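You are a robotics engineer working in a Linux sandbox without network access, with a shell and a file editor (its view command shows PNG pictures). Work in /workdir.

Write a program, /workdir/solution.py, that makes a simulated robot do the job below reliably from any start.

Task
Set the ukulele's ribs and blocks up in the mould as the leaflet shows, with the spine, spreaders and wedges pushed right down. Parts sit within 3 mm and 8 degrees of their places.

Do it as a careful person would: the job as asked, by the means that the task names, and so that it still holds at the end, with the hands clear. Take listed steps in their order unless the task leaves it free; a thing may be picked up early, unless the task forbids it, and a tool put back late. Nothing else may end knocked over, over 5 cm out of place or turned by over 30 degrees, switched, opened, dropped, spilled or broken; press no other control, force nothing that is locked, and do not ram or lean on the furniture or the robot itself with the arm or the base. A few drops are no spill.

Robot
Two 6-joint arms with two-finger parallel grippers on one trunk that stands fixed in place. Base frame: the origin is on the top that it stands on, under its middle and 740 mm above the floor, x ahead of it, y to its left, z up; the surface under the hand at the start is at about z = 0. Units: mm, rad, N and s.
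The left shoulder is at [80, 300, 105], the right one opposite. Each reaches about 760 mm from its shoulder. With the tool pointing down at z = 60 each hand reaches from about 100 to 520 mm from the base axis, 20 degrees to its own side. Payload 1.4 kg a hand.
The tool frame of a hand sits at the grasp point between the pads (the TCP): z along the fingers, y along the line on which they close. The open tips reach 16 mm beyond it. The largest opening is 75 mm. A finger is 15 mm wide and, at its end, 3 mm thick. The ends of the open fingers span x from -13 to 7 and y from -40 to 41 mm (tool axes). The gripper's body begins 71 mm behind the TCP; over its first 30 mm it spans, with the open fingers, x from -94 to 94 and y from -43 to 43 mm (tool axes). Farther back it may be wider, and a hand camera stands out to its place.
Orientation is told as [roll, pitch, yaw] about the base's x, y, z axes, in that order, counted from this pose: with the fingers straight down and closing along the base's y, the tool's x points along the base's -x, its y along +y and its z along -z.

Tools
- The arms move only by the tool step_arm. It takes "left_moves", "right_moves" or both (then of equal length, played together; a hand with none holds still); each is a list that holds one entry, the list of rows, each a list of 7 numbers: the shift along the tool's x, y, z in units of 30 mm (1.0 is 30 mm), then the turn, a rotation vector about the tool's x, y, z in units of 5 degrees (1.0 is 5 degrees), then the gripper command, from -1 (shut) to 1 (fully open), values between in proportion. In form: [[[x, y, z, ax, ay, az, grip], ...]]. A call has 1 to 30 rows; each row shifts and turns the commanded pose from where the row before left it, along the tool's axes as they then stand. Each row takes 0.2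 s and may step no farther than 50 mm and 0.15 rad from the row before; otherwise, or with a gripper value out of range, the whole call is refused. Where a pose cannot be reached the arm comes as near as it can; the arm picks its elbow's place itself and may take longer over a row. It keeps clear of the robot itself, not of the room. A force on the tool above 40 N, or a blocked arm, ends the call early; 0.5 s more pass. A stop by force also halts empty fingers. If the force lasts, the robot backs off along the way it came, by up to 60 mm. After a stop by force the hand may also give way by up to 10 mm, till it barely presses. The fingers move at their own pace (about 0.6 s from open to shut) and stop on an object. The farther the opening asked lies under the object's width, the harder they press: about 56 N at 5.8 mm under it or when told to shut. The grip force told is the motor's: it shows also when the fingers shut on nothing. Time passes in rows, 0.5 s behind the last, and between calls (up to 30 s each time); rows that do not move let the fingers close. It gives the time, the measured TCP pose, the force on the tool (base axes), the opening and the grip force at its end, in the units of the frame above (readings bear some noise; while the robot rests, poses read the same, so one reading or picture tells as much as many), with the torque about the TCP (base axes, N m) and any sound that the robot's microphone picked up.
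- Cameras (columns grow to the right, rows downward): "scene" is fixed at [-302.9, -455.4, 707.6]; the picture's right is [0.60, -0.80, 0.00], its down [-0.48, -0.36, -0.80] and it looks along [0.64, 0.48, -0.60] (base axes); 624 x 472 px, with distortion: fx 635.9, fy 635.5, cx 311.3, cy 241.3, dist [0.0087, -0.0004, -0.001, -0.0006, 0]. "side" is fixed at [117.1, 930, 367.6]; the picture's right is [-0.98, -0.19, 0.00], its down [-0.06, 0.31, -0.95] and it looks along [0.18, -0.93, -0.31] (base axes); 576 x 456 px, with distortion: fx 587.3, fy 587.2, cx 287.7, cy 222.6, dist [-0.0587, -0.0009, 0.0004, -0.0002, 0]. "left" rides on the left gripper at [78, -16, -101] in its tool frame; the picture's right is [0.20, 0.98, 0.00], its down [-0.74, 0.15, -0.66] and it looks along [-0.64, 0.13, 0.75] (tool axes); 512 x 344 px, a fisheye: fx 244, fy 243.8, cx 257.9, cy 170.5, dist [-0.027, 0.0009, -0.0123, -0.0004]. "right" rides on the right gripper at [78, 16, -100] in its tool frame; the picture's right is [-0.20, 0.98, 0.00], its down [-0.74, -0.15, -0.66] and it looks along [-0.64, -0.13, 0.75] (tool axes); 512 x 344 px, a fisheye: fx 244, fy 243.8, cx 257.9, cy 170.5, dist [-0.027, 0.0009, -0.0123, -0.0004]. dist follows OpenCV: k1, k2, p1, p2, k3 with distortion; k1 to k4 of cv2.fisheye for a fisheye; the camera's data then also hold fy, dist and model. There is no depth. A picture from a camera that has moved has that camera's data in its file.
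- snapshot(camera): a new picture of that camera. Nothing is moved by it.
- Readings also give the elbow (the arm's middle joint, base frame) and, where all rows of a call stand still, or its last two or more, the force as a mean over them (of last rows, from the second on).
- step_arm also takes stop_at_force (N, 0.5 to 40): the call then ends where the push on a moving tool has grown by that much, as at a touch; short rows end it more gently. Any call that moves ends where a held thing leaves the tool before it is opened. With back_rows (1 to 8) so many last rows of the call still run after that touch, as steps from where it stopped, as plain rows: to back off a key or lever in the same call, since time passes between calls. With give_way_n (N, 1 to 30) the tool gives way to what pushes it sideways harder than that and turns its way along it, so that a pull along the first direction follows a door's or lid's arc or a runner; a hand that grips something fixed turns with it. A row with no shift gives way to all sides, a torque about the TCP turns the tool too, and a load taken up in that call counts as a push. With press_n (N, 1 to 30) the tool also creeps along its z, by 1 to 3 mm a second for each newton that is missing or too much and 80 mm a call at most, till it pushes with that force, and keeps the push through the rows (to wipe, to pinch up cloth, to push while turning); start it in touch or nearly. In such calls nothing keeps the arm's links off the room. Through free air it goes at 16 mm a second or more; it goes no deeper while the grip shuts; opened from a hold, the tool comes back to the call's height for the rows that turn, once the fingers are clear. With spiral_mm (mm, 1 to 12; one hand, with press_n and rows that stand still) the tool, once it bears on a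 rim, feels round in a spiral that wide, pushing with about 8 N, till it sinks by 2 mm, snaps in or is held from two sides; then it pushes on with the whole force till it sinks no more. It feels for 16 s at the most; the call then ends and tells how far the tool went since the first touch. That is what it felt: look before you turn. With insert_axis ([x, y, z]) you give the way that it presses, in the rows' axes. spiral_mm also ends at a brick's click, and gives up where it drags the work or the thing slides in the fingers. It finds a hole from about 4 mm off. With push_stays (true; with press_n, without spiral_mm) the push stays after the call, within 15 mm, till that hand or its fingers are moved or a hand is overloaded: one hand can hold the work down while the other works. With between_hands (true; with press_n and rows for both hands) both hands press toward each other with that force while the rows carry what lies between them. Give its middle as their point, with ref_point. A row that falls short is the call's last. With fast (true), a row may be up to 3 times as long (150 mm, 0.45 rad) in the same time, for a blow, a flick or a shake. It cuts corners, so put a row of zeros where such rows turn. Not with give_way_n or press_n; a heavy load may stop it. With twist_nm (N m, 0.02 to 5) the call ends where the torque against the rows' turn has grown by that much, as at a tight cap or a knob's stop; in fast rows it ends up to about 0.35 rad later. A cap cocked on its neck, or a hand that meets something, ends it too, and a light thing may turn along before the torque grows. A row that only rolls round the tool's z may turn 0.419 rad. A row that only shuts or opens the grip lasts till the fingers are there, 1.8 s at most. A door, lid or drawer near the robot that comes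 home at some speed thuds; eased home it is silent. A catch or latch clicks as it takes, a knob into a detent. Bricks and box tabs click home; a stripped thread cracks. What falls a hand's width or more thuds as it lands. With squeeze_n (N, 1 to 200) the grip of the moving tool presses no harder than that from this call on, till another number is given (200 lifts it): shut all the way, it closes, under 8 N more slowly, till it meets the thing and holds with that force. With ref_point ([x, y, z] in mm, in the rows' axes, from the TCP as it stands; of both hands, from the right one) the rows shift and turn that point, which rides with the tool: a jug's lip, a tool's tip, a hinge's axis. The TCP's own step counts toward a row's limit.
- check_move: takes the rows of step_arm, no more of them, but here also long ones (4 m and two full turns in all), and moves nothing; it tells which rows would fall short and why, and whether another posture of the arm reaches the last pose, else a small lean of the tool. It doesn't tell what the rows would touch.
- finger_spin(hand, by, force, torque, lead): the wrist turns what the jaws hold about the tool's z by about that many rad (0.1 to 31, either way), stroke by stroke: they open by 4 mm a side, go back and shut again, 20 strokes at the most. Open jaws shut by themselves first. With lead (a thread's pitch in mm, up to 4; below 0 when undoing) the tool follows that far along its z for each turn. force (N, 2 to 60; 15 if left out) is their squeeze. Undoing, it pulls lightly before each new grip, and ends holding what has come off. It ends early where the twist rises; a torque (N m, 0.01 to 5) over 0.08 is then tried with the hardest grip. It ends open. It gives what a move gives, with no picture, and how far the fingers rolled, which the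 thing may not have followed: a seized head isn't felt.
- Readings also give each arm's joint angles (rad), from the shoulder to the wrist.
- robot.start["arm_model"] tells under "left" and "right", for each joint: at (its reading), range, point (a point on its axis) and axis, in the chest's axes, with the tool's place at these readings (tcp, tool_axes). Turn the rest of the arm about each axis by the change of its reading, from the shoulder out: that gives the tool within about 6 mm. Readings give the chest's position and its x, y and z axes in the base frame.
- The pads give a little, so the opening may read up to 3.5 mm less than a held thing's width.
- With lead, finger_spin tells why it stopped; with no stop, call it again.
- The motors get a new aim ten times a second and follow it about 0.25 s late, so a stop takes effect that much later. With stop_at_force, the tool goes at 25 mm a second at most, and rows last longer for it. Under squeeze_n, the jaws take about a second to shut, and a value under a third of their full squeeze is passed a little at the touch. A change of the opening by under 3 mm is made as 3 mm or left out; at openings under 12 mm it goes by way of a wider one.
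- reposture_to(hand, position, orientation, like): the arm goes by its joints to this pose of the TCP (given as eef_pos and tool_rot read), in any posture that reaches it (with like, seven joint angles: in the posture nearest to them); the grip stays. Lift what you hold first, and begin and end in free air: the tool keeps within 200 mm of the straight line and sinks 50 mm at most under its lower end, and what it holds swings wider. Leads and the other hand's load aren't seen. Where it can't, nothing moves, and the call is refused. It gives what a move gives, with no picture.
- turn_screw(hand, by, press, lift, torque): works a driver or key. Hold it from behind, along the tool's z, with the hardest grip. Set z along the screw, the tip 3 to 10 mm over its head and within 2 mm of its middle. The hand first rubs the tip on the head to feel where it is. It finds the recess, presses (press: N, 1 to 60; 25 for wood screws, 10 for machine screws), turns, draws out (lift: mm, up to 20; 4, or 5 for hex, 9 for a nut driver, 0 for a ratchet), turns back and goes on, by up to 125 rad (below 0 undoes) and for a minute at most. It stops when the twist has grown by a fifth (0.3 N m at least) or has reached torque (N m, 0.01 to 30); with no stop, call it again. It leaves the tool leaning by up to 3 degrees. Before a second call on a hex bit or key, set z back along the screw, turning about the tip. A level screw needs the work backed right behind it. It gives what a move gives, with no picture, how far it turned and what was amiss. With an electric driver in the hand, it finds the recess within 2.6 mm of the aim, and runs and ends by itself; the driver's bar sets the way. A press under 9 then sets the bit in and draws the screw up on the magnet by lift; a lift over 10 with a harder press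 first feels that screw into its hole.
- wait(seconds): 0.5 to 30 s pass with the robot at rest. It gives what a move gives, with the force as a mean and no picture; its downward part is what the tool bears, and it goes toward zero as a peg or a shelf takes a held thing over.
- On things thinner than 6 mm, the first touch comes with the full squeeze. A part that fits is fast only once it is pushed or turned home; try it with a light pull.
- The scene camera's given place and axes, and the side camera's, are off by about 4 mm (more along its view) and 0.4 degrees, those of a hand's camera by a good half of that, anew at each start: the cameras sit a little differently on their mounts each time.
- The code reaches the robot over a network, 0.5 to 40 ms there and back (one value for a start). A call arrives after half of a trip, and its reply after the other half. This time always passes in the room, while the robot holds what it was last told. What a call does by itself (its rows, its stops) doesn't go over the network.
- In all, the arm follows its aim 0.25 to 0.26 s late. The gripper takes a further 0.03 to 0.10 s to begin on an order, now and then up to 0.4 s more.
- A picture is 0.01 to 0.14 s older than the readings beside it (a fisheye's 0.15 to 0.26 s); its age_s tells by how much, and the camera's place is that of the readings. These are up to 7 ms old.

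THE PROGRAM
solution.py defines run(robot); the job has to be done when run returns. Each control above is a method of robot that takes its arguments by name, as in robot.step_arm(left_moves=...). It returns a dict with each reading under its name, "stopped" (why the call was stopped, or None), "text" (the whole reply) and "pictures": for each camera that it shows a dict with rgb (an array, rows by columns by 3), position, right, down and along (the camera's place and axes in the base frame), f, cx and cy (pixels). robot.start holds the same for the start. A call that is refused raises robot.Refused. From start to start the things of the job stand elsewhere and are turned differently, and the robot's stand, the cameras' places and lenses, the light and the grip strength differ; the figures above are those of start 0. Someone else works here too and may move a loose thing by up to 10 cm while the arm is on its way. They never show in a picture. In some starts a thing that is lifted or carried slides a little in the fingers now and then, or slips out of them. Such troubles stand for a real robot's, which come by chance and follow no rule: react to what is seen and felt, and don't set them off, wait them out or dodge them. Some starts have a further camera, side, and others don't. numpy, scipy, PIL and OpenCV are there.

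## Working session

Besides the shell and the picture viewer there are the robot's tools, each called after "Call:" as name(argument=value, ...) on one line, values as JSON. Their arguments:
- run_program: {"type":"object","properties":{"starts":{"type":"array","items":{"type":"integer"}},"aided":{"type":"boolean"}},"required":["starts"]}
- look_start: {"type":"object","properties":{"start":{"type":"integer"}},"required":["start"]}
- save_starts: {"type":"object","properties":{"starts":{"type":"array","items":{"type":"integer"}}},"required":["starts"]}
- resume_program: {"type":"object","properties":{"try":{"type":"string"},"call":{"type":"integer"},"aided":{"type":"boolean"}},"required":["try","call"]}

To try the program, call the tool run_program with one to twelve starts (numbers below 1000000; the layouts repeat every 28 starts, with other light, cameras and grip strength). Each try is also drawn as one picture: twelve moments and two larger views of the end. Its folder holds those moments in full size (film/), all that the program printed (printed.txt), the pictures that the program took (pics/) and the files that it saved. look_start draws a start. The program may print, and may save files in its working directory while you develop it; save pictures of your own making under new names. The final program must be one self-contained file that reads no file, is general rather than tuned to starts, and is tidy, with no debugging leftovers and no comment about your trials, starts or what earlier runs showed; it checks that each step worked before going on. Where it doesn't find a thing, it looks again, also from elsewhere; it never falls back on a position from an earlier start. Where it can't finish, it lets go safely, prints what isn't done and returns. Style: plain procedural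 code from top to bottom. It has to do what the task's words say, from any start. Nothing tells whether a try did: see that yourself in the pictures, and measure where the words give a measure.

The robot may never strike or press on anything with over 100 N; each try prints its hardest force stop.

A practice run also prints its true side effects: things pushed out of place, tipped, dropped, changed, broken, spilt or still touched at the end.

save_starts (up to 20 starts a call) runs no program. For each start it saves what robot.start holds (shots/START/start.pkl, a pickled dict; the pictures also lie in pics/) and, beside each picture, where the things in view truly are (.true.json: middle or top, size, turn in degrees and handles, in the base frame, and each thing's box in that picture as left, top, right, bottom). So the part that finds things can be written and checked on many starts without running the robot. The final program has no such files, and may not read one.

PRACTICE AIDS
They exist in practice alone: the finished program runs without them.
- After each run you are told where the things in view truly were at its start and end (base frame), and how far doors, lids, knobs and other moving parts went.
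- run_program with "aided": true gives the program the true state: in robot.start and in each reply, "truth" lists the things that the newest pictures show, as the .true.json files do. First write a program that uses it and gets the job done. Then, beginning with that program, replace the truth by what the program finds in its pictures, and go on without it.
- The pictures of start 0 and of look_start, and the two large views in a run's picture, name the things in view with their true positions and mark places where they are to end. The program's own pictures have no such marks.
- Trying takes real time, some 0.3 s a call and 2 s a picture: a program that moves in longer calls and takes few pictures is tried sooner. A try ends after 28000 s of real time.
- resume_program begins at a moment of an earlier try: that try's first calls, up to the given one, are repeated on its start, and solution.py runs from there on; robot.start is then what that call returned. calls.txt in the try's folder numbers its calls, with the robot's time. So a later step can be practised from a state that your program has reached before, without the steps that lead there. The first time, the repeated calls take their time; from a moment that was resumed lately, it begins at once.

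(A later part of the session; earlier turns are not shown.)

```bash
cd /workdir; cat src/40_arm.py src/50_motion.py
```

```text
# ---------------------------------------------------------------------------------------------
# The arms: kinematics, and what the pictures teach about their errors
# ---------------------------------------------------------------------------------------------

SHOULDER = (20.0, 105.0)
UPPER_ARM = 264.0
FOREARM = (-60.0, 245.0)
WRIST = 74.0
WRIST_TO_TOOL = (44.0, 0.0, 166.3)
DOWN = np.diag([-1.0, 1.0, -1.0, 1.0])
READY = np.array([0.0, 0.1, 1.6, 1.2, 0.0, 0.0])
STIFFNESS = np.array([75, 70, 75, 9, 9.5, 9.5]) * 1000
AXES = (Z, Y, Y, Y, X, Z)
HAND_BALLS = np.array([[96, 0, -106, 9], [-49, 0, -110, 50], [-12, 30, -45, 30],
                       [-12, -30, -45, 30]])
SURELY_FREE, LIKELY_FREE = 45.0, 32.0
FRICTION = np.array([8, 20, 16, 18, 18, 14]) / 1000

# The errors of an arm, six numbers a row: where its base stands, then for each joint its
# offset, gain, backlash and sag, and last how the tool sits on the wrist.
ERROR_MEAN = np.zeros((6, 6))
ERROR_MEAN[2:5] = np.array([[-4, -2, -3, -4, -7, -3], [4, 1.5, 1.2, 3.5, 4.5, 12],
                            [0, 3, 8, 5, 4, 0]]) / 1000
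ERROR_SPREAD = np.array([
    [12, 12, 1.5, 0.002, 0.002, 0.03],
    [0.04] * 6,
    [0.006] * 6,
    [0.001, 0.001, 0.001, 0.0015, 0.0015, 0.004],
    [0, 0.007, 0.007, 0.007, 0.007, 0],
    [1, 1, 1, 0.005, 0.005, 0.005]])
ARM_NOISE = np.array([0.8, 0.8, 0.8, 0.004, 0.004, 0.008])


def links(arm, joints):
    """The frames of the six joints and of the tool in the base frame, as the motors tell."""
    joints = np.moveaxis(joints, -1, 0)
    steps = [shift(*arm.foot) @ spin(Z, joints[0]),
             shift(SHOULDER[0], 0, SHOULDER[1]) @ spin(Y, joints[1]),
             shift(z=UPPER_ARM) @ spin(Y, joints[2]),
             shift(FOREARM[0], 0, FOREARM[1]) @ spin(Y, joints[3]),
             shift(z=WRIST) @ spin(X, joints[4]),
             spin(Z, joints[5]),
             shift(*WRIST_TO_TOOL)]
    return list(itertools.accumulate(steps, np.matmul))


def solve_joints(arm, pose):
    """The joint angles for a tool pose in the base frame; NaN where it is too far."""
    wrist = (pose @ inverse(shift(*WRIST_TO_TOOL)))[..., :3, 3] - arm.foot
    swing = np.arctan2(wrist[..., Y], wrist[..., X])
    upright = spin(Z, -swing) @ pose
    pitch = np.arctan2(upright[..., X, Z], upright[..., Z, Z]) % (2 * np.pi)
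    bend = -np.arcsin(np.clip(upright[..., Y, Z], -1, 1))
    rolled = spin(X, -bend) @ spin(Y, -pitch) @ upright
    roll = np.arctan2(rolled[..., Y, X], rolled[..., X, X])
    out = np.hypot(wrist[..., X], wrist[..., Y]) - SHOULDER[0] - WRIST * np.sin(pitch)
    up = wrist[..., Z] - SHOULDER[1] - WRIST * np.cos(pitch)
    forearm = np.hypot(*FOREARM)
    cosine = (out ** 2 + up ** 2 - UPPER_ARM ** 2 - forearm ** 2) / (2 * UPPER_ARM * forearm)
    fold = np.arccos(np.where(np.abs(cosine) <= 1, cosine, np.nan))
    lift = np.arctan2(out, up) - np.arctan2(forearm * np.sin(fold), UPPER_ARM + forearm * cosine)
    elbow = fold - np.arctan2(*FOREARM)
    return np.stack([swing, lift, elbow, pitch - lift - elbow, bend, roll], -1)


def joint_room(arm, joints):
    """How far the nearest joint is from its limit; below zero where out of reach."""
    room = np.minimum(joints - arm.limits[:, 0], arm.limits[:, 1] - joints).min(-1)
    return np.nan_to_num(room, nan=-1.0)


def body_room(arm, joints):
    """Roughly how much nearer the robot lets the hand come to its upper arm, foot and trunk."""
    frames = links(arm, joints)
    balls = apply(frames[-1], HAND_BALLS[:, :3])
    rooms = []
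    for pose, length, radius in ((frames[1] @ shift(-24), UPPER_ARM, 55), (frames[0], 95, 67),
                                 (np.eye(4), 90, 60), (np.eye(4), 600, 30)):
        near = (balls - pose[..., None, :3, 3]) @ pose[..., :3, :3]
        near[..., Z] -= np.clip(near[..., Z], 0, length)
        rooms.append((norm(near, axis=-1) - HAND_BALLS[:, 3]).min(-1) - radius)
    return np.nan_to_num(np.min(rooms, 0), nan=-np.inf)


def gravity_load(arm, joints):
    """The lever of the hand's weight about each joint, in units of 300 mm."""
    frames = links(arm, joints)
    hand = frames[-1] @ shift(-WRIST_TO_TOOL[X], 0, -100)
    return np.stack([np.cross(hand[..., :3, 3] - joint[..., :3, 3], joint[..., :3, axis])[..., Z]
                     for joint, axis in zip(frames, AXES)], -1) / 300


def friction_gain(arm, joints):
    """The shoulder's friction grows with its load."""
    gain = np.ones(np.shape(joints))
    gain[..., 1] = np.maximum(0.4, gravity_load(arm, joints)[..., 1])
    return gain


def joint_errors(arm, joints, slack, errors):
    return (errors[1] + errors[2] * (joints - READY) - errors[3] * slack
            + errors[4] * gravity_load(arm, joints))


def tool_pose(arm, joints, slack=0.0, errors=None):
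    """Where the tool truly is at these readings, in the mould's frame."""
    errors = arm.errors if errors is None else errors
    true_joints = joints + joint_errors(arm, joints, slack, errors)
    return arm.base @ twist(errors[0]) @ links(arm, true_joints)[-1] @ twist(errors[5])


def joints_for(arm, pose):
    """The readings at which the tool truly has this pose."""
    errors = arm.errors
    in_base = inverse(arm.base @ twist(errors[0])) @ pose @ inverse(twist(errors[5]))
    true_joints = solve_joints(arm, in_base)
    return true_joints - joint_errors(arm, true_joints - errors[1], 0.0, errors)


def deflection(arm, joints, force, point):
    """By how much the commands must lead the soft joints to exert a force at a point."""
    frames = arm.base @ np.array(links(arm, joints)[:6])
    moments = np.cross(point - frames[:, :3, 3], force)
    return (moments * frames[np.arange(6), :3, AXES]).sum(1) / STIFFNESS


def calibrate(arm):
    """Fit the arm's errors to all poses that its camera has measured."""
    joints, slack, seen, weights = (np.array(column) for column in zip(*arm.sightings))

    def misfit(scaled):
        errors = ERROR_MEAN + ERROR_SPREAD * scaled.reshape(6, 6)
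        off = untwist(inverse(seen) @ tool_pose(arm, joints, slack, errors))
        return (weights @ off[..., None])[..., 0]

    scaled = ((arm.errors - ERROR_MEAN) / (ERROR_SPREAD + 1e-12)).ravel()
    for _ in range(3 if len(joints) < 10 else 1):
        residual = misfit(scaled)
        slope = np.stack([(misfit(scaled + 0.01 * step) - residual) / 0.01
                          for step in np.eye(36)], -1)
        trust = 1 / np.sqrt(1 + (residual ** 2).sum(1) / (30 if len(joints) >= 6 else np.inf))
        slope = (slope * trust[:, None, None]).reshape(-1, 36)
        residual = (residual * trust[:, None]).ravel()
        normal = slope.T @ slope + np.eye(36)
        scaled = scaled - np.linalg.solve(normal, slope.T @ residual + scaled)
    arm.errors = ERROR_MEAN + ERROR_SPREAD * scaled.reshape(6, 6)
    arm.doubt = inverse(normal)


def tool_spread(arm, joints, slack):
    """The root of the covariance of the tool's pose, in its own axes, at these readings."""
    nudged = arm.errors + 0.01 * ERROR_SPREAD * np.eye(36).reshape(36, 6, 6)
    poses = np.array([tool_pose(arm, joints, slack, errors) for errors in nudged])
    slope = untwist(inverse(tool_pose(arm, joints, slack)) @ poses) / 0.01
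    return np.linalg.cholesky(slope.T @ arm.doubt @ slope + np.diag(ARM_NOISE ** 2))


def read_pose(reply, name):
    turn = Rotation.from_euler("xyz", reply[name + "_tool_rot"]).as_matrix()
    return frame(turn, reply[name + "_eef_pos"]) @ DOWN


def new_arm(start, name):
    model = start["arm_model"][name]
    side = 1 if name == "left" else -1
    ranges = np.array(model["range"])[[0, 1, 3, 4, 5, 6]]
    ranges[4] -= np.pi / 2
    ranges[[0, 4, 5]] *= -side
    foot = np.add(model["point"][0], start["chest position"]) * [1, 1, 0]
    arm = SimpleNamespace(
        name=name, side=side, foot=foot, limits=np.sort(ranges), base=np.eye(4),
        errors=ERROR_MEAN.copy(), doubt=np.eye(36), sightings=[], command=read_pose(start, name),
        lag=np.array([-FRICTION, FRICTION]), slack=np.zeros(6), grip=1.0,
        opening=start[name + "_opening"],
        held=None, in_hand=None, parked=False, adrift=False, trim=np.eye(4), lead=np.zeros(6))
    arm.joints = solve_joints(arm, arm.command)
    arm.mount = inverse(arm.command) @ camera_pose(start["pictures"][name])
    return arm
# ---------------------------------------------------------------------------------------------
# Moving without touching anything
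# ---------------------------------------------------------------------------------------------

PARKED = np.array([1.1, -0.55, 2.05, 1.25, 0.0, 0.0])
TRAVEL_MARGIN = 14.0
ABOVE_PARTS = 100.0
FAR = 40.0
WORK_AREA_SIDE = 490.0


def where_is(arm):
    return tool_pose(arm, arm.joints, arm.slack) @ arm.trim


def present_command(arm):
    return solve_joints(arm, arm.command)


def other_arm(job, arm):
    return job.arms[job.arms[0] is arm]


def grip_value(opening):
    return float(np.clip(2 * opening / WIDEST - 1, -1, 1))


def rows_through(arm, poses):
    """The rows that take the commanded pose through these poses."""
    steps = untwist(inverse(np.array([arm.command, *poses[:-1]])) @ poses)
    return [[*(step[:3] / 30).tolist(), *(np.degrees(step[3:]) / 5).tolist(), arm.grip]
            for step in steps]


def send(job, arm, commands, **options):
    """Command these joint angles, one a row, and take in the readings."""
    stops = [arm.command, *links(arm, np.array(commands))[-1]]
    poses = np.vstack([between(a, b, 28.0) for a, b in zip(stops, stops[1:])])
    for first in range(0, len(poses), 30):
        batch = poses[first:first + 30]
        try:
            job.reply = job.robot.step_arm(**{arm.name + "_moves": [rows_through(arm, batch)]},
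                                           **options)
        except job.robot.Refused as refusal:
            raise Setback(f"the robot refused a move: {refusal}") from None
        arm.command, arm.opening = batch[-1], job.reply[arm.name + "_opening"]
        arm.joints = solve_joints(arm, read_pose(job.reply, arm.name))
        if job.reply["stopped"]:
            for each in job.arms:
                each.command, each.lead = read_pose(job.reply, each.name), np.zeros(6)
                each.adrift = False
            raise Setback(job.reply["stopped"])
        if f"{arm.name} hand out of reach" in job.reply["text"]:
            arm.command, arm.lead, arm.adrift = read_pose(job.reply, arm.name), np.zeros(6), True
            raise Setback("the hand fell short of a pose")
    arm.slack = np.tanh(3 * (commands[-1] - arm.joints) / FRICTION)


def restate_command(job, arm):
    """Where an arm fell short, the robot has changed its commanded pose; set it outright."""
    turn = Rotation.from_matrix((arm.command @ DOWN)[:3, :3]).as_euler("xyz")
    with contextlib.suppress(job.robot.Refused):
        job.reply = job.robot.reposture_to(
            hand=arm.name, position=arm.command[:3, 3].tolist(), orientation=turn.tolist(),
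            like=list(job.reply[arm.name + "_joint angles"]))
        arm.joints, arm.adrift = solve_joints(arm, read_pose(job.reply, arm.name)), False


def crampedness(job, arm, tools):
    """A cost for how little the elbow could fold beyond these poses before the robot would keep
    the hand off its own body; infinite if it would not let the hand go there."""
    joints = joints_for(arm, tools)
    if body_room(arm, joints).min() > SURELY_FREE:
        return 0.0
    key = joints.round(3).tobytes()
    if key not in job.verdicts:
        take_turn(job, arm)
        rows = [np.linspace(arm.joints, joints[0], len(joints) + 1, False)[1:]]
        rows += [joints + [0, 0, spare, 0, 0, 0] for spare in (0.02, 0.035, 0.05)]
        poses = links(arm, np.vstack(rows))[-1]
        reply = job.robot.check_move(**{arm.name + "_moves": [rows_through(arm, poses)]})
        short = reply.get(f"{arm.name} hand would fall short", "").split("(")[0]
        groups = {(int(row) - 1) // len(joints) for row in re.findall(r"\d+", short)}
        job.verdicts[key] = np.inf if 1 in groups else 2.0 * len(groups - {0})
    return job.verdicts[key]


def against_friction(arm, path):
    """The commands that make the joints, which trail them and have play, follow a path;
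    also the way, -1, 0 or 1, that each joint goes last."""
    backlash = arm.errors[3]
    resting = arm.joints - backlash * arm.slack
    lags = arm.lag * friction_gain(arm, np.array(path))[:, None]
    command = arm.joints + np.clip(present_command(arm) - arm.lead - arm.joints, *lags[0])
    commands, ways = [], np.zeros(6, int)
    for joints, lag in zip(path, lags):
        moving = np.abs(joints - resting) > 0.0015
        ways = np.where(moving, np.sign(joints - resting), ways)
        lead = np.where(joints > resting, lag[1] + backlash, lag[0] - backlash)
        command = np.where(moving, joints + lead, command)
        resting = np.where(moving, joints, resting)
        commands.append(command)
    return np.array(commands), ways


def follow(job, arm, path, lead=None):
    """Move along a path of readings. In free air, learn how the joints trail; in touch with
    something, let the commands run ahead by lead as well."""
    if joint_room(arm, np.array(path)).min() < 0:
        raise Setback("a pose is out of reach")
    free = lead is None and not arm.lead.any()
    commands, ways = against_friction(arm, path)
    commands = commands[[*range(len(path)), -1]]
    lead = np.zeros(6) if lead is None else lead
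    commands += lead + np.outer(np.maximum(0, 2 - np.arange(len(commands))) / 3, arm.lead - lead)
    arm.lead = lead
    send(job, arm, np.clip(commands, *arm.limits.T))
    lag = (commands[-1] - arm.joints) / friction_gain(arm, arm.joints)
    for joint in np.flatnonzero(ways * free):
        way = int(ways[joint] > 0)
        arm.lag[way, joint] += 0.5 * (lag[joint] - arm.lag[way, joint])
    arm.lag = np.clip(arm.lag, *np.multiply.outer([[-2.2, 0.3], [-0.3, 2.2]], FRICTION))


def glide(job, arm, goal, spacing=8.0):
    """Move the tool straight to a pose."""
    follow(job, arm, joints_for(arm, between(where_is(arm), goal, spacing) @ inverse(arm.trim)))


def tube(line, radius):
    centres = along(line, 15.0)[0]
    ways = unit(np.array([w for w in itertools.product((-1, 0, 1), repeat=3) if any(w)], float))
    return (centres[:, None] + radius * ways).reshape(-1, 3)


def obstacles(job, arm, ignored=()):
    """Points on all that the hand must not touch, from the lowest to the highest."""
    other = other_arm(job, arm)
    bones = [joint[:3, 3] for joint in links(other, other.joints if other.parked else
                                             PARKED * [other.side, 1, 1, 1, 1, 1])]
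    robot = [tube([(0, 0, 0), (0, 0, 80)], 55), tube([(0, 0, 80), (0, 0, 400)], 28),
             tube([arm.foot, arm.foot + (0, 0, 110)], 48), tube(bones[:5], 55),
             tube(bones[4:], 90)]
    points = [apply(arm.base @ twist(arm.errors[0]), np.vstack(robot)), job.surroundings]
    points += [apply(thing.pose, thing.shape.skin) for thing in job.things
               if thing.pose is not None and thing is not arm.held
               and not any(thing is other for other in ignored)]
    points = np.vstack(points).astype(np.float32)
    return points[points[:, Z].argsort()]


@functools.lru_cache(None)
def hand_hulls(opening):
    return [(corners, np.unique(ConvexHull(corners).equations.round(4), axis=0))
            for corners in gripper_pieces(opening)]


def clearance(points, pose, opening, load=None, enough=FAR):
    """The distance, up to enough, from the hand at this pose to the points and the table.

    load is a shape in the hand, with its pose there.
    """
    hulls = hand_hulls(round(opening))
    corners = np.vstack([piece for piece, _ in hulls])
    if load is not None:
        shape, in_hand = load
        corners = np.vstack([corners, apply(in_hand, shape.points[::4])])
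    placed = apply(pose, corners)
    low, high = placed.min(0) - enough, placed.max(0) + enough
    points = points[slice(*np.searchsorted(points[:, Z], [low[Z], high[Z]]))]
    points = points[((points[:, :2] > low[:2]) & (points[:, :2] < high[:2])).all(1)]
    points = apply(inverse(pose), points)
    least = min(enough, placed[:, Z].min())
    for piece, planes in hulls if len(points) else ():
        near = points[((points > piece.min(0) - least) & (points < piece.max(0) + least)).all(1)]
        least = (near @ planes[:, :3].T + planes[:, 3]).max(1).min(initial=least)
    if load is not None and len(points) and least > 0:
        distances = shape.tree.query(apply(inverse(in_hand), points), distance_upper_bound=least)
        least = distances[0].min(initial=least)
    return least


def joint_line(arm, start, end, spacing):
    """Readings from start (left out) to end, so that the hand goes about spacing mm a step."""
    probes = links(arm, np.linspace(start, end, 6))[-1]
    steps = untwist(inverse(probes[:-1]) @ probes[1:])
    length = np.maximum(norm(steps[:, :3], axis=1), 200 * norm(steps[:, 3:], axis=1)).max() * 5
    return np.linspace(start, end, int(length / spacing) + 2)[1:]


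def raised(arm, joints):
    """These readings with the shoulder drawn back till the hand and its load are above all."""
    points = np.vstack(gripper_pieces(arm.opening))
    if arm.held is not None:
        points = np.vstack([points, apply(arm.in_hand, arm.held.shape.points)])
    options = joints - np.outer(np.arange(0, 0.5, 0.02), [0, 1, 0, 0, 0, 0])
    high = apply(tool_pose(arm, options), points)[..., Z].min(1) > ABOVE_PARTS
    return options[high.argmax()]


def detours(arm, goal):
    """Lists of readings to pass on the way, the best first."""
    start = arm.joints
    yield [raised(arm, joints) for joints in (start, goal) if (raised(arm, joints) != joints).any()]
    yield []
    rise, unfold = np.array([0, -1, 0, 0, 0, 0]), np.array([0, 0, -1, 0, 0, 0])
    for far, way in itertools.product((0.1, 0.2, 0.35), (rise, unfold, rise + unfold)):
        yield [(start + goal) / 2 + far * way]
        yield [start + far * way, goal + far * way]
    chance = np.random.default_rng(0)
    for count in range(150):
        vias = [start, goal] if count % 2 else [start + chance.random() * (goal - start)]
        yield [via + chance.uniform(0, 0.9) * rise + chance.uniform(-0.5, 0.3) * unfold
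               + chance.normal(0, 0.1, 6) for via in vias]


def find_way(job, arm, goal, points):
    load = None if arm.held is None else (arm.held.shape, arm.in_hand)
    opening = arm.opening if arm.held else (arm.grip + 1) * WIDEST / 2

    def room(pose, enough):
        return clearance(points, pose, opening, load, enough)

    ends = tool_pose(arm, np.array([arm.joints, goal]))
    end_rooms = np.array([room(pose, TRAVEL_MARGIN) for pose in ends]) - 1
    from_body = min(LIKELY_FREE, *body_room(arm, np.array([arm.joints, goal]))) - 3
    for vias in detours(arm, goal):
        stops = [arm.joints, *vias, goal]
        path = np.vstack([joint_line(arm, a, b, 9.0) for a, b in zip(stops, stops[1:])])
        if body_room(arm, path).min() < from_body or any(joint_room(arm, v) < 0.04 for v in vias):
            continue
        poses = tool_pose(arm, path)
        from_ends = norm(poses[:, None, :3, 3] - ends[:, :3, 3], axis=-1)
        needed = np.minimum((end_rooms + 0.1 * from_ends).min(1), TRAVEL_MARGIN)
        order = np.random.default_rng(0).permutation(len(poses))
        if all(room(poses[k], TRAVEL_MARGIN) >= needed[k] for k in order):
            return stops
    return None


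def travel(job, arm, goal):
    """Go to the goal readings round all that is known to be in the way."""
    if joint_room(arm, goal) < 0:
        raise Setback("a pose is out of reach")
    if arm.adrift:
        restate_command(job, arm)
    stops = find_way(job, arm, goal, obstacles(job, arm))
    if stops is None:
        raise Setback("there is no free way for the hand")
    arm.parked, arm.trim = False, np.eye(4)
    path = np.vstack([joint_line(arm, a, b, 24.0) for a, b in zip(stops, stops[1:])])
    first, last = (arm.joints + path[0]) / 2, path[-2:].mean(0)
    follow(job, arm, [first, *path[:-1], last, goal])


def park(job, arm):
    if not arm.parked:
        travel(job, arm, PARKED * [arm.side, 1, 1, 1, 1, 1])
        arm.parked = True


def take_turn(job, arm):
    """Make room for this arm."""
    park(job, other_arm(job, arm))
```

```bash
cd /workdir; cat src/60_looking.py src/65_finding.py
```

```text
# ---------------------------------------------------------------------------------------------
# Looking with the hand cameras
# ---------------------------------------------------------------------------------------------

SAFE_HEIGHT = 120.0
WORK_AREA = np.array([[-380.0, -450.0], [300.0, 450.0]])


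def blockers(job, *ignored):
    return [apply(thing.pose, thing.shape.faces) for thing in job.things
            if thing.pose is not None and not any(thing is other for other in ignored)]


def robot_faces(job):
    """The arms' feet, upper arms and forearms as boxes."""
    boxes = [box_faces((-40, -40, 0), (40, 40, 120)), box_faces((-35, -35, -25), (35, 35, 290)),
             box_faces((-80, -30, -25), (20, 30, 240))]
    return [apply(arm.base @ twist(arm.errors[0]) @ link, box)
            for arm in job.arms for link, box in zip(links(arm, arm.joints), boxes)]


def assembly(job):
    return [job.mould] + [part for part in job.parts if part.seated]


def snapshot(job, camera):
    return job.robot.snapshot(camera=camera)["pictures"][camera]


def calibrate_mount(arm, pictures):
    """Find where the camera truly sits on the hand from its pictures of the open fingers."""
    views = [new_view(picture, arm.mount) for picture in pictures]
    found = fit(views, fingers_shape(arm.opening), np.eye(4), [2.5] * 3 + [0.002] * 3, arm.mount,
                sigmas=(9, 7, 5, *NARROWING))
    if found.quality > 0.3:
        arm.mount = inverse(found.pose) @ arm.mount
    arm.eye = views[0]
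    mask_gripper(arm.eye, arm.mount, 0.0)


def anchor(job, arm, view):
    """Place the view's camera. Where it shows the mould, that fixes it and teaches the arm."""
    tool = tool_pose(arm, view.joints, view.slack) @ view.trim
    view.pose = tool @ arm.mount
    if arm.held is not None:
        arm.held.pose = tool @ arm.in_hand
    spread = (3 if view.touching else 1.5) * tool_spread(arm, view.joints, view.slack)
    marks = assembly(job)
    found = fit_widely(view, joined(marks), np.eye(4), spread, tool, blockers(job, *marks))
    view.quality, view.count = found.quality, found.count
    view.fixed = found.quality > 0.5 and found.count > (60 if len(arm.sightings) > 3 else 250)
    if view.fixed:
        tool = inverse(found.pose) @ tool
    if view.fixed and not view.touching:
        weight = np.linalg.cholesky(inverse(found.covariance + np.diag(ARM_NOISE ** 2))).T
        arm.sightings.append((view.joints, view.slack, tool, weight))
        calibrate(arm)
    view.tool, view.pose = tool, tool @ arm.mount
    if arm.held is not None:
        arm.held.pose = tool @ arm.in_hand


def look(job, arm, touching=False):
    """Take a picture with the hand. An arm that is touching something bends, and learns nothing."""
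    view = new_view(snapshot(job, arm.name), None)
    view.joints, view.slack, view.trim, view.touching = arm.joints, arm.slack, arm.trim, touching
    view.robot = robot_faces(job)
    mask_gripper(view, arm.mount, arm.opening)
    anchor(job, arm, view)
    if view.fixed and not touching:
        arm.trim = inverse(tool_pose(arm, arm.joints, arm.slack)) @ view.tool
    return view


def lookouts(arm):
    """Many postures with the hand well above the parts and looking down."""
    chance = np.random.default_rng(1)
    joints = chance.uniform([-2.9, -0.9, 0.3, 0, -0.5, -2], [2.9, 1.3, 2.7, 0, 0.5, 2], (120000, 6))
    joints[:, 3] = np.pi - chance.uniform(-0.2, 0.8, len(joints)) - joints[:, 1] - joints[:, 2]
    joints = joints[(joint_room(arm, joints) > 0.08) & (body_room(arm, joints) > SURELY_FREE)]
    height = apply(links(arm, joints)[-1], np.array([[0, 0, FINGERTIP], [100, 0, -75]]))[..., Z]
    return joints[(height.min(1) > SAFE_HEIGHT + 15) & (height[:, 0] < 300)]


def view_worth(arm, cameras, points):
    """How well each camera pose shows each point, from 0 to 1."""
    rays = points - cameras[:, None, :3, 3]
    usable = cv2.erode(arm.eye.usable, np.ones((25, 25), np.uint8))
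    shown = at_pixels(usable, to_pixels(arm.eye.lens, rays @ cameras[:, :3, :3]))
    distance = norm(rays, axis=-1)
    steep = np.clip((-rays[..., Z] / distance - 0.35) / 0.3, 0, 1)
    return shown * steep * np.minimum(1, 230 / distance) ** 1.5


def look_at(job, arm, points, weights=1.0, earlier=()):
    """Look at the points from where they show best, apart from the earlier views."""
    take_turn(job, arm)
    cameras = tool_pose(arm, arm.lookouts) @ arm.mount
    near = norm(cameras[:, None, :2, 3] - points[::4, :2], axis=-1).min(1) < 300
    joints, cameras = arm.lookouts[near][:5000], cameras[near][:5000]
    worth = (view_worth(arm, cameras, points) * weights).sum(1)
    for view in earlier:
        worth *= 1 - 0.8 * np.exp(-(norm(cameras[:, :3, 3] - view.pose[:3, 3], axis=1) / 110) ** 2)
    worth /= 1 + 0.03 * np.abs(joints - arm.joints).sum(1)
    if arm.held is None:
        arm.grip = -1.0
    in_the_way = obstacles(job, arm)
    free = (k for k in np.argsort(-worth)[:400]
            if worth[k] > 0 and clearance(in_the_way, cameras[k] @ inverse(arm.mount), 30) >= FAR)
    for k in itertools.islice(free, 5):
        with contextlib.suppress(Setback):
            travel(job, arm, joints[k])
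            return look(job, arm)
    raise Setback("there is no free place to look from")


def find_mould(view):
    """The mould's pose in the base frame, as one view shows it, and how well it fits."""
    shape, area = mould_shape(), np.array([[100.0, -450.0], [600.0, 450.0]])
    best = SimpleNamespace(quality=0.0)
    for pose in search_plan([(plan_edges([view], MOULD_TOP, area), shape.top)], area[0], 5):
        for flip in (0, np.pi):
            found = fit([view], shape, pose @ spin(Z, flip), (20, 20, 10, 0.05, 0.05, 0.1))
            best = max(best, found, key=lambda result: result.quality)
    return best


def fixed_views(job):
    """Pictures of the fixed cameras, placed by the mould."""
    views = []
    for camera in job.fixed_cameras:
        picture = snapshot(job, camera)
        view = new_view(picture, job.arms[0].base @ camera_pose(picture))
        view.robot = robot_faces(job)
        found = fit_widely(view, job.mould.shape, np.eye(4), (6, 6, 6, 0.01, 0.01, 0.01),
                           np.eye(4))
        view.pose = inverse(found.pose) @ view.pose
        views += [view] * bool(found.quality > 0.45)
    return views


def locate_mould(job):
    """Tie both arms' frames to the mould, from the fixed cameras or else from the hands."""
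    def pictures():
        for camera in job.fixed_cameras:
            yield snapshot(job, camera)
        for spot in itertools.product((260, 330), (0, 150, -150)):
            arm = job.arms[spot[Y] < 0]
            take_turn(job, arm)
            swing = np.arctan2(spot[Y] - arm.foot[Y], spot[X] - arm.foot[X])
            travel(job, arm, np.array([swing, -0.25, 1.6, 1.45, 0, 0]))
            yield snapshot(job, arm.name)

    best = SimpleNamespace(quality=0.0)
    for picture in pictures():
        found = find_mould(new_view(picture, camera_pose(picture)))
        best = max(best, found, key=lambda result: result.quality)
        if best.quality > 0.6:
            break
    if best.quality < 0.4:
        raise Setback("the mould was not found")
    for arm in job.arms:
        arm.base = inverse(upright(best.pose, 0))
    job.mould.pose = np.eye(4)
    fence = np.meshgrid(range(60, 400, 10), [-WORK_AREA_SIDE, WORK_AREA_SIDE], range(0, 300, 10))
    job.surroundings = np.stack(fence, -1).reshape(-1, 3)


def locate_leaflet(job):
    """The leaflet stands behind the mould; its place matters only as an obstacle."""
    leaflet = job.leaflet
    leaflet.pose = shift(MOULD_HALF[X] + 20)
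    for view in fixed_views(job)[:1]:
        spread = (10, 30, 0.5, 0.002, 0.005, 0.03)
        found = fit_widely(view, leaflet.shape, leaflet.pose, spread, leaflet.pose,
                           blockers(job, leaflet), good=1.0)
        if found.quality > 0.45:
            leaflet.pose = found.pose


def survey(job, count, area=WORK_AREA):
    """Look over an area with both hands; count is the number of views for each."""
    xs, ys = np.meshgrid(*(np.arange(low + 60, high - 40, 45) for low, high in area.T))
    spots = level(np.column_stack([xs.ravel(), ys.ravel()]), 40)
    spots = spots[(np.abs(spots[:, :2]) > MOULD_HALF).any(1)
                  & ((spots[:, X] < MOULD_HALF[X] + 20) | (np.abs(spots[:, Y]) > LEAFLET[0] / 2))]
    need, views = np.ones(len(spots)), []
    for arm in sorted(job.arms, key=lambda arm: arm.parked):
        own = []
        while len(arm.sightings) < 4:
            if len(own) == 9:
                raise Setback(f"the {arm.name} hand's camera cannot make out the mould")
            own.append(look_at(job, arm, job.mould.shape.points[::20], earlier=own))
        mine, theirs = (norm(spots - apply(a.base, a.foot[None]), axis=1)
                        for a in (arm, other_arm(job, arm)))
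        nearer = np.clip(0.5 + (theirs - mine) / 200, 0, 1)
        for k in range(len(own) + count):
            if k == len(own):
                own.append(look_at(job, arm, spots, need * nearer, own))
            need *= 1 - 0.7 * view_worth(arm, own[k].pose[None], spots)[0]
        for view in own:
            if not view.fixed:
                anchor(job, arm, view)
        views += own
    return views


def new_job(robot):
    start = robot.start
    job = SimpleNamespace(robot=robot, reply=start, surroundings=np.zeros((0, 3)),
                          chance=np.random.default_rng(0), verdicts={},
                          arms=[new_arm(start, name) for name in ("left", "right")])
    job.fixed_cameras = [camera for camera in ("scene", "side") if camera in start["pictures"]]
    job.mould = SimpleNamespace(name="mould", shape=mould_shape(), pose=None)
    job.leaflet = SimpleNamespace(name="leaflet", shape=leaflet_shape(), pose=None)
    job.parts = list_parts()
    job.holders = [SimpleNamespace(name="wedge holder", kind="holder", shape=block_shape(*HOLDER),
                                   pose=None, last_place=None, seated=False) for _ in range(2)]
    job.things = [job.mould, job.leaflet, *job.parts, *job.holders]
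    return job


def set_out(job):
    """Raise and park both arms, and learn where the cameras and the mould are."""
    for arm in job.arms:
        follow(job, arm, joint_line(arm, arm.joints, arm.joints - [0, 0.25, 0, 0, 0, 0], 20.0))
        follow(job, arm, joint_line(arm, arm.joints, np.append(arm.joints[0], PARKED[1:]), 24.0))
        calibrate_mount(arm, [job.robot.start["pictures"][arm.name], snapshot(job, arm.name)])
        arm.lookouts = lookouts(arm)
        park(job, arm)
    locate_mould(job)
    locate_leaflet(job)
# ---------------------------------------------------------------------------------------------
# Finding the parts
# ---------------------------------------------------------------------------------------------

ON_TABLE = np.array([4.0, 4.0, 0.4, 0.004, 0.004, 0.08])
IN_HOLDER = np.array([1.5, 1.5, 0.5, 0.02, 0.02, 0.06])
NEAR_LAST_SEEN = np.array([3.0, 3.0, 1.0, 0.006, 0.006, 0.04])
VIEW_DOUBT = np.array([1.5, 1.5, 1.0, 0.005, 0.005, 0.01])
LEAST_LIKENESS = 0.36
COARSE = (4.0, 3.0, 2.0, 1.5, 1.5)
HALF_TURN = spin(Z, np.pi)


def new_part(name, kind, shape, place, crosswise=False):
    goal = shift(*place) @ spin(Z, np.pi / 2 * crosswise)
    return SimpleNamespace(name=name, kind=kind, shape=shape, goal=goal, pose=None, seated=False,
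                           last_place=None, likeness=0.0, reversible=kind not in ("rib", "spine"))


def list_parts():
    """The parts in the leaflet's order."""
    parts = [new_part(f"{name} rib", "rib", rib_shape(side), (0, side * RIB_MIDDLE, MOULD_FLOOR))
             for name, side in (("left", 1), ("right", -1))]
    parts += [new_part(f"{name} block", "block", block_shape(width, thickness, BLOCK_HEIGHT),
                       (x, 0, GROOVE_FLOOR), True)
              for name, width, thickness, x in (("neck", 38, 17.6, 106), ("tail", 30, 16, -107))]
    parts += [new_part("spine", "spine", spine_shape(), (SPINE_MIDDLE, 0, GROOVE_FLOOR))]
    parts += [new_part(f"{name} spreader", "spreader", spreader_shape(length),
                       (SPINE_MIDDLE + x, 0, MOULD_FLOOR), True)
              for name, length, x in zip(("long", "short", "medium"), (151.5, 98, 115.4),
                                         SPINE_NOTCHES)]
    parts += [new_part(f"{name} wedge", "wedge", wedge_shape(), (x, 0, GROOVE_FLOOR))
              for name, x in (("neck", 91.0), ("tail", -92.7))]
    return parts


def best_views(views, place, count):
    """The nearest views that have this place in the picture."""
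    showing = [view for view in views if at_pixels(view.usable, project(view, place))]
    return sorted(showing, key=lambda view: norm(view.pose[:3, 3] - place))[:count]


def overlaps(job, thing, pose):
    """Whether the thing, at this pose, would stand in something that is known."""
    points = apply(pose, thing.shape.skin[::5])
    return any((other.shape.tree.query(apply(inverse(other.pose), points),
                                       distance_upper_bound=3)[0] < 3).mean() > 0.2
               for other in job.things if other.pose is not None and other is not thing)


def likeness(views, shape, pose, hiding):
    """How well the shape's edges of every direction lie on edges, from 0 to 1."""
    found, count = np.zeros((2, 3))
    for view in views:
        near = fit([view], shape, pose, VIEW_DOUBT, blockers=hiding, sigmas=(2.0, 1.5, 1.0)).pose
        index = visible_edges(view, shape, near, hiding)
        if len(index):
            weights, share = match_edges(view, shape, near, index, 0.8)[3:]
            axis = np.abs(shape.tangents[index]).argmax(1)
            found += np.bincount(axis, weights * share, 3)
            count += np.bincount(axis, share, 3)
    return np.prod((found + 1) / (count + 6)) ** (1 / 3)


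def suggestions(job, things, views, area, count):
    """Poses for the things that the edges at their tops and at their feet suggest."""
    known = blockers(job) if len(views) > 1 else ()
    maps = functools.lru_cache(None)(lambda z: plan_edges(views, z, area, known))
    for thing in things:
        top = thing.shape.top
        for pose in search_plan([(maps(top[0][0][Z]), top), (maps(0), top)], area[0], count):
            if not overlaps(job, thing, pose):
                yield thing, pose
                if thing.kind == "spine":
                    yield thing, pose @ HALF_TURN


def rate(job, thing, pose, views):
    """Fit a thing that may stand about here; give its likeness, the thing and its pose."""
    shown, hiding = best_views(views, pose[:3, 3] + [0, 0, 30], 5), blockers(job, thing)
    found = fit(shown, thing.shape, pose, ON_TABLE, blockers=hiding, sigmas=COARSE)
    score = likeness(shown, thing.shape, found.pose, hiding) if found.quality > 0.25 else 0.0
    return score, thing, found.pose


def look_alikes(job, thing, pose):
    """The blocks or spreaders of other lengths, each laid flush with either end of this one."""
    for other in job.parts if thing.kind in ("block", "spreader") else ():
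        if other.kind == thing.kind and other is not thing and not other.seated:
            longer = np.ptp(other.shape.points[:, X]) - np.ptp(thing.shape.points[:, X])
            yield from ((other, pose @ shift(end * longer / 2)) for end in (-1, 1))


def accept_clearest(job, suggested, views):
    """Give their poses to the things that fit the views best."""
    fits = sorted((rate(job, *pair, views) for pair in suggested), key=lambda found: -found[0])
    for score, thing, pose in fits:
        if score < max(0.8 * fits[0][0], LEAST_LIKENESS):
            break
        if thing.pose is None and not overlaps(job, thing, pose):
            rivals = [rate(job, *pair, views) for pair in look_alikes(job, thing, pose)]
            score, thing, pose = max([(score, thing, pose), *rivals], key=lambda found: found[0])
            if thing.pose is None or score > thing.likeness:
                thing.pose, thing.likeness = pose, score


def unplaced(things):
    return [thing for thing in things if thing.pose is None]


def find_things(job, things, views, area):
    """Search all the views together for the things, then each by itself for the rest."""
    for groups, count in (([views], 8), ([[view] for view in views], 3)):
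        while missing := unplaced(things):
            accept_clearest(job, [pair for group in groups
                                  for pair in suggestions(job, missing, group, area, count)], views)
            if len(unplaced(things)) == len(missing):
                break


def find_wedges(job, views):
    """A holder may have a wedge standing in it, either way round."""
    for holder, wedge in itertools.product(job.holders, job.parts):
        if wedge.kind == "wedge" and wedge.pose is None and holder.pose is not None:
            poses = [holder.pose @ shift(z=HOLDER_FLOOR) @ spin(Z, yaw) for yaw in (0, np.pi / 2)]
            shown = best_views(views, holder.pose[:3, 3] + [0, 0, 70], 5)
            fits = [fit(shown, wedge.shape, pose, IN_HOLDER, blockers=blockers(job))
                    for pose in poses]
            best = max(fits, key=lambda found: found.quality)
            taken = any(part.pose is not None and norm((part.pose - best.pose)[:3, 3]) < 15
                        for part in job.parts)
            if best.quality > 0.3 and not taken:
                wedge.pose = best.pose


def find_missing(job, views, area=WORK_AREA):
    missing = [thing for thing in unplaced(job.parts + job.holders) if thing.kind != "wedge"]
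    find_things(job, missing, views, area)
    find_wedges(job, views)


def look_around(job, place, count):
    """Views of the table round a place, by the nearer hand."""
    arm = min(job.arms, key=lambda arm: norm(apply(arm.base, arm.foot[None]) - place))
    spots = level(place[:2] + list(itertools.product(range(-100, 101, 25), repeat=2)), 30)
    need, views = np.exp(-(norm(spots[:, :2] - place[:2], axis=1) / 120) ** 2), []
    for _ in range(count):
        views.append(look_at(job, arm, spots, need, views))
        need *= 1 - 0.5 * view_worth(arm, views[-1].pose[None], spots)[0]
    return views


def lose(thing):
    thing.last_place, thing.pose, thing.seated = thing.pose[:3, 3], None, False


def find_again(job, thing):
    """Search for a thing round the place where it last was, and then everywhere."""
    place = thing.last_place
    if place is not None:
        area = np.array([place[:2] - 200, place[:2] + 200])
        find_missing(job, look_around(job, place, 4), area)
    if thing.pose is None:
        views = survey(job, 6)
        for part in job.parts:
            if part.kind == thing.kind and part.pose is not None and not part.seated:
                lose(part)
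        find_missing(job, views)
    if thing.pose is None:
        raise Setback(f"the {thing.name} was not found")


def check_places(job, view):
    """Make sure that the loose things in this view still stand where they stood."""
    moved = []
    for thing in job.parts + job.holders:
        if thing.pose is not None and not thing.seated:
            found = fit_widely(view, thing.shape, thing.pose, NEAR_LAST_SEEN, thing.pose,
                               blockers(job, thing), 0.3)
            if found.count > 60 and found.quality < 0.3:
                moved.append(thing)
    for thing in moved:
        lose(thing)
    if moved:
        find_again(job, moved[0])
        raise Setback(f"the {moved[0].name} was not where it had been")
```

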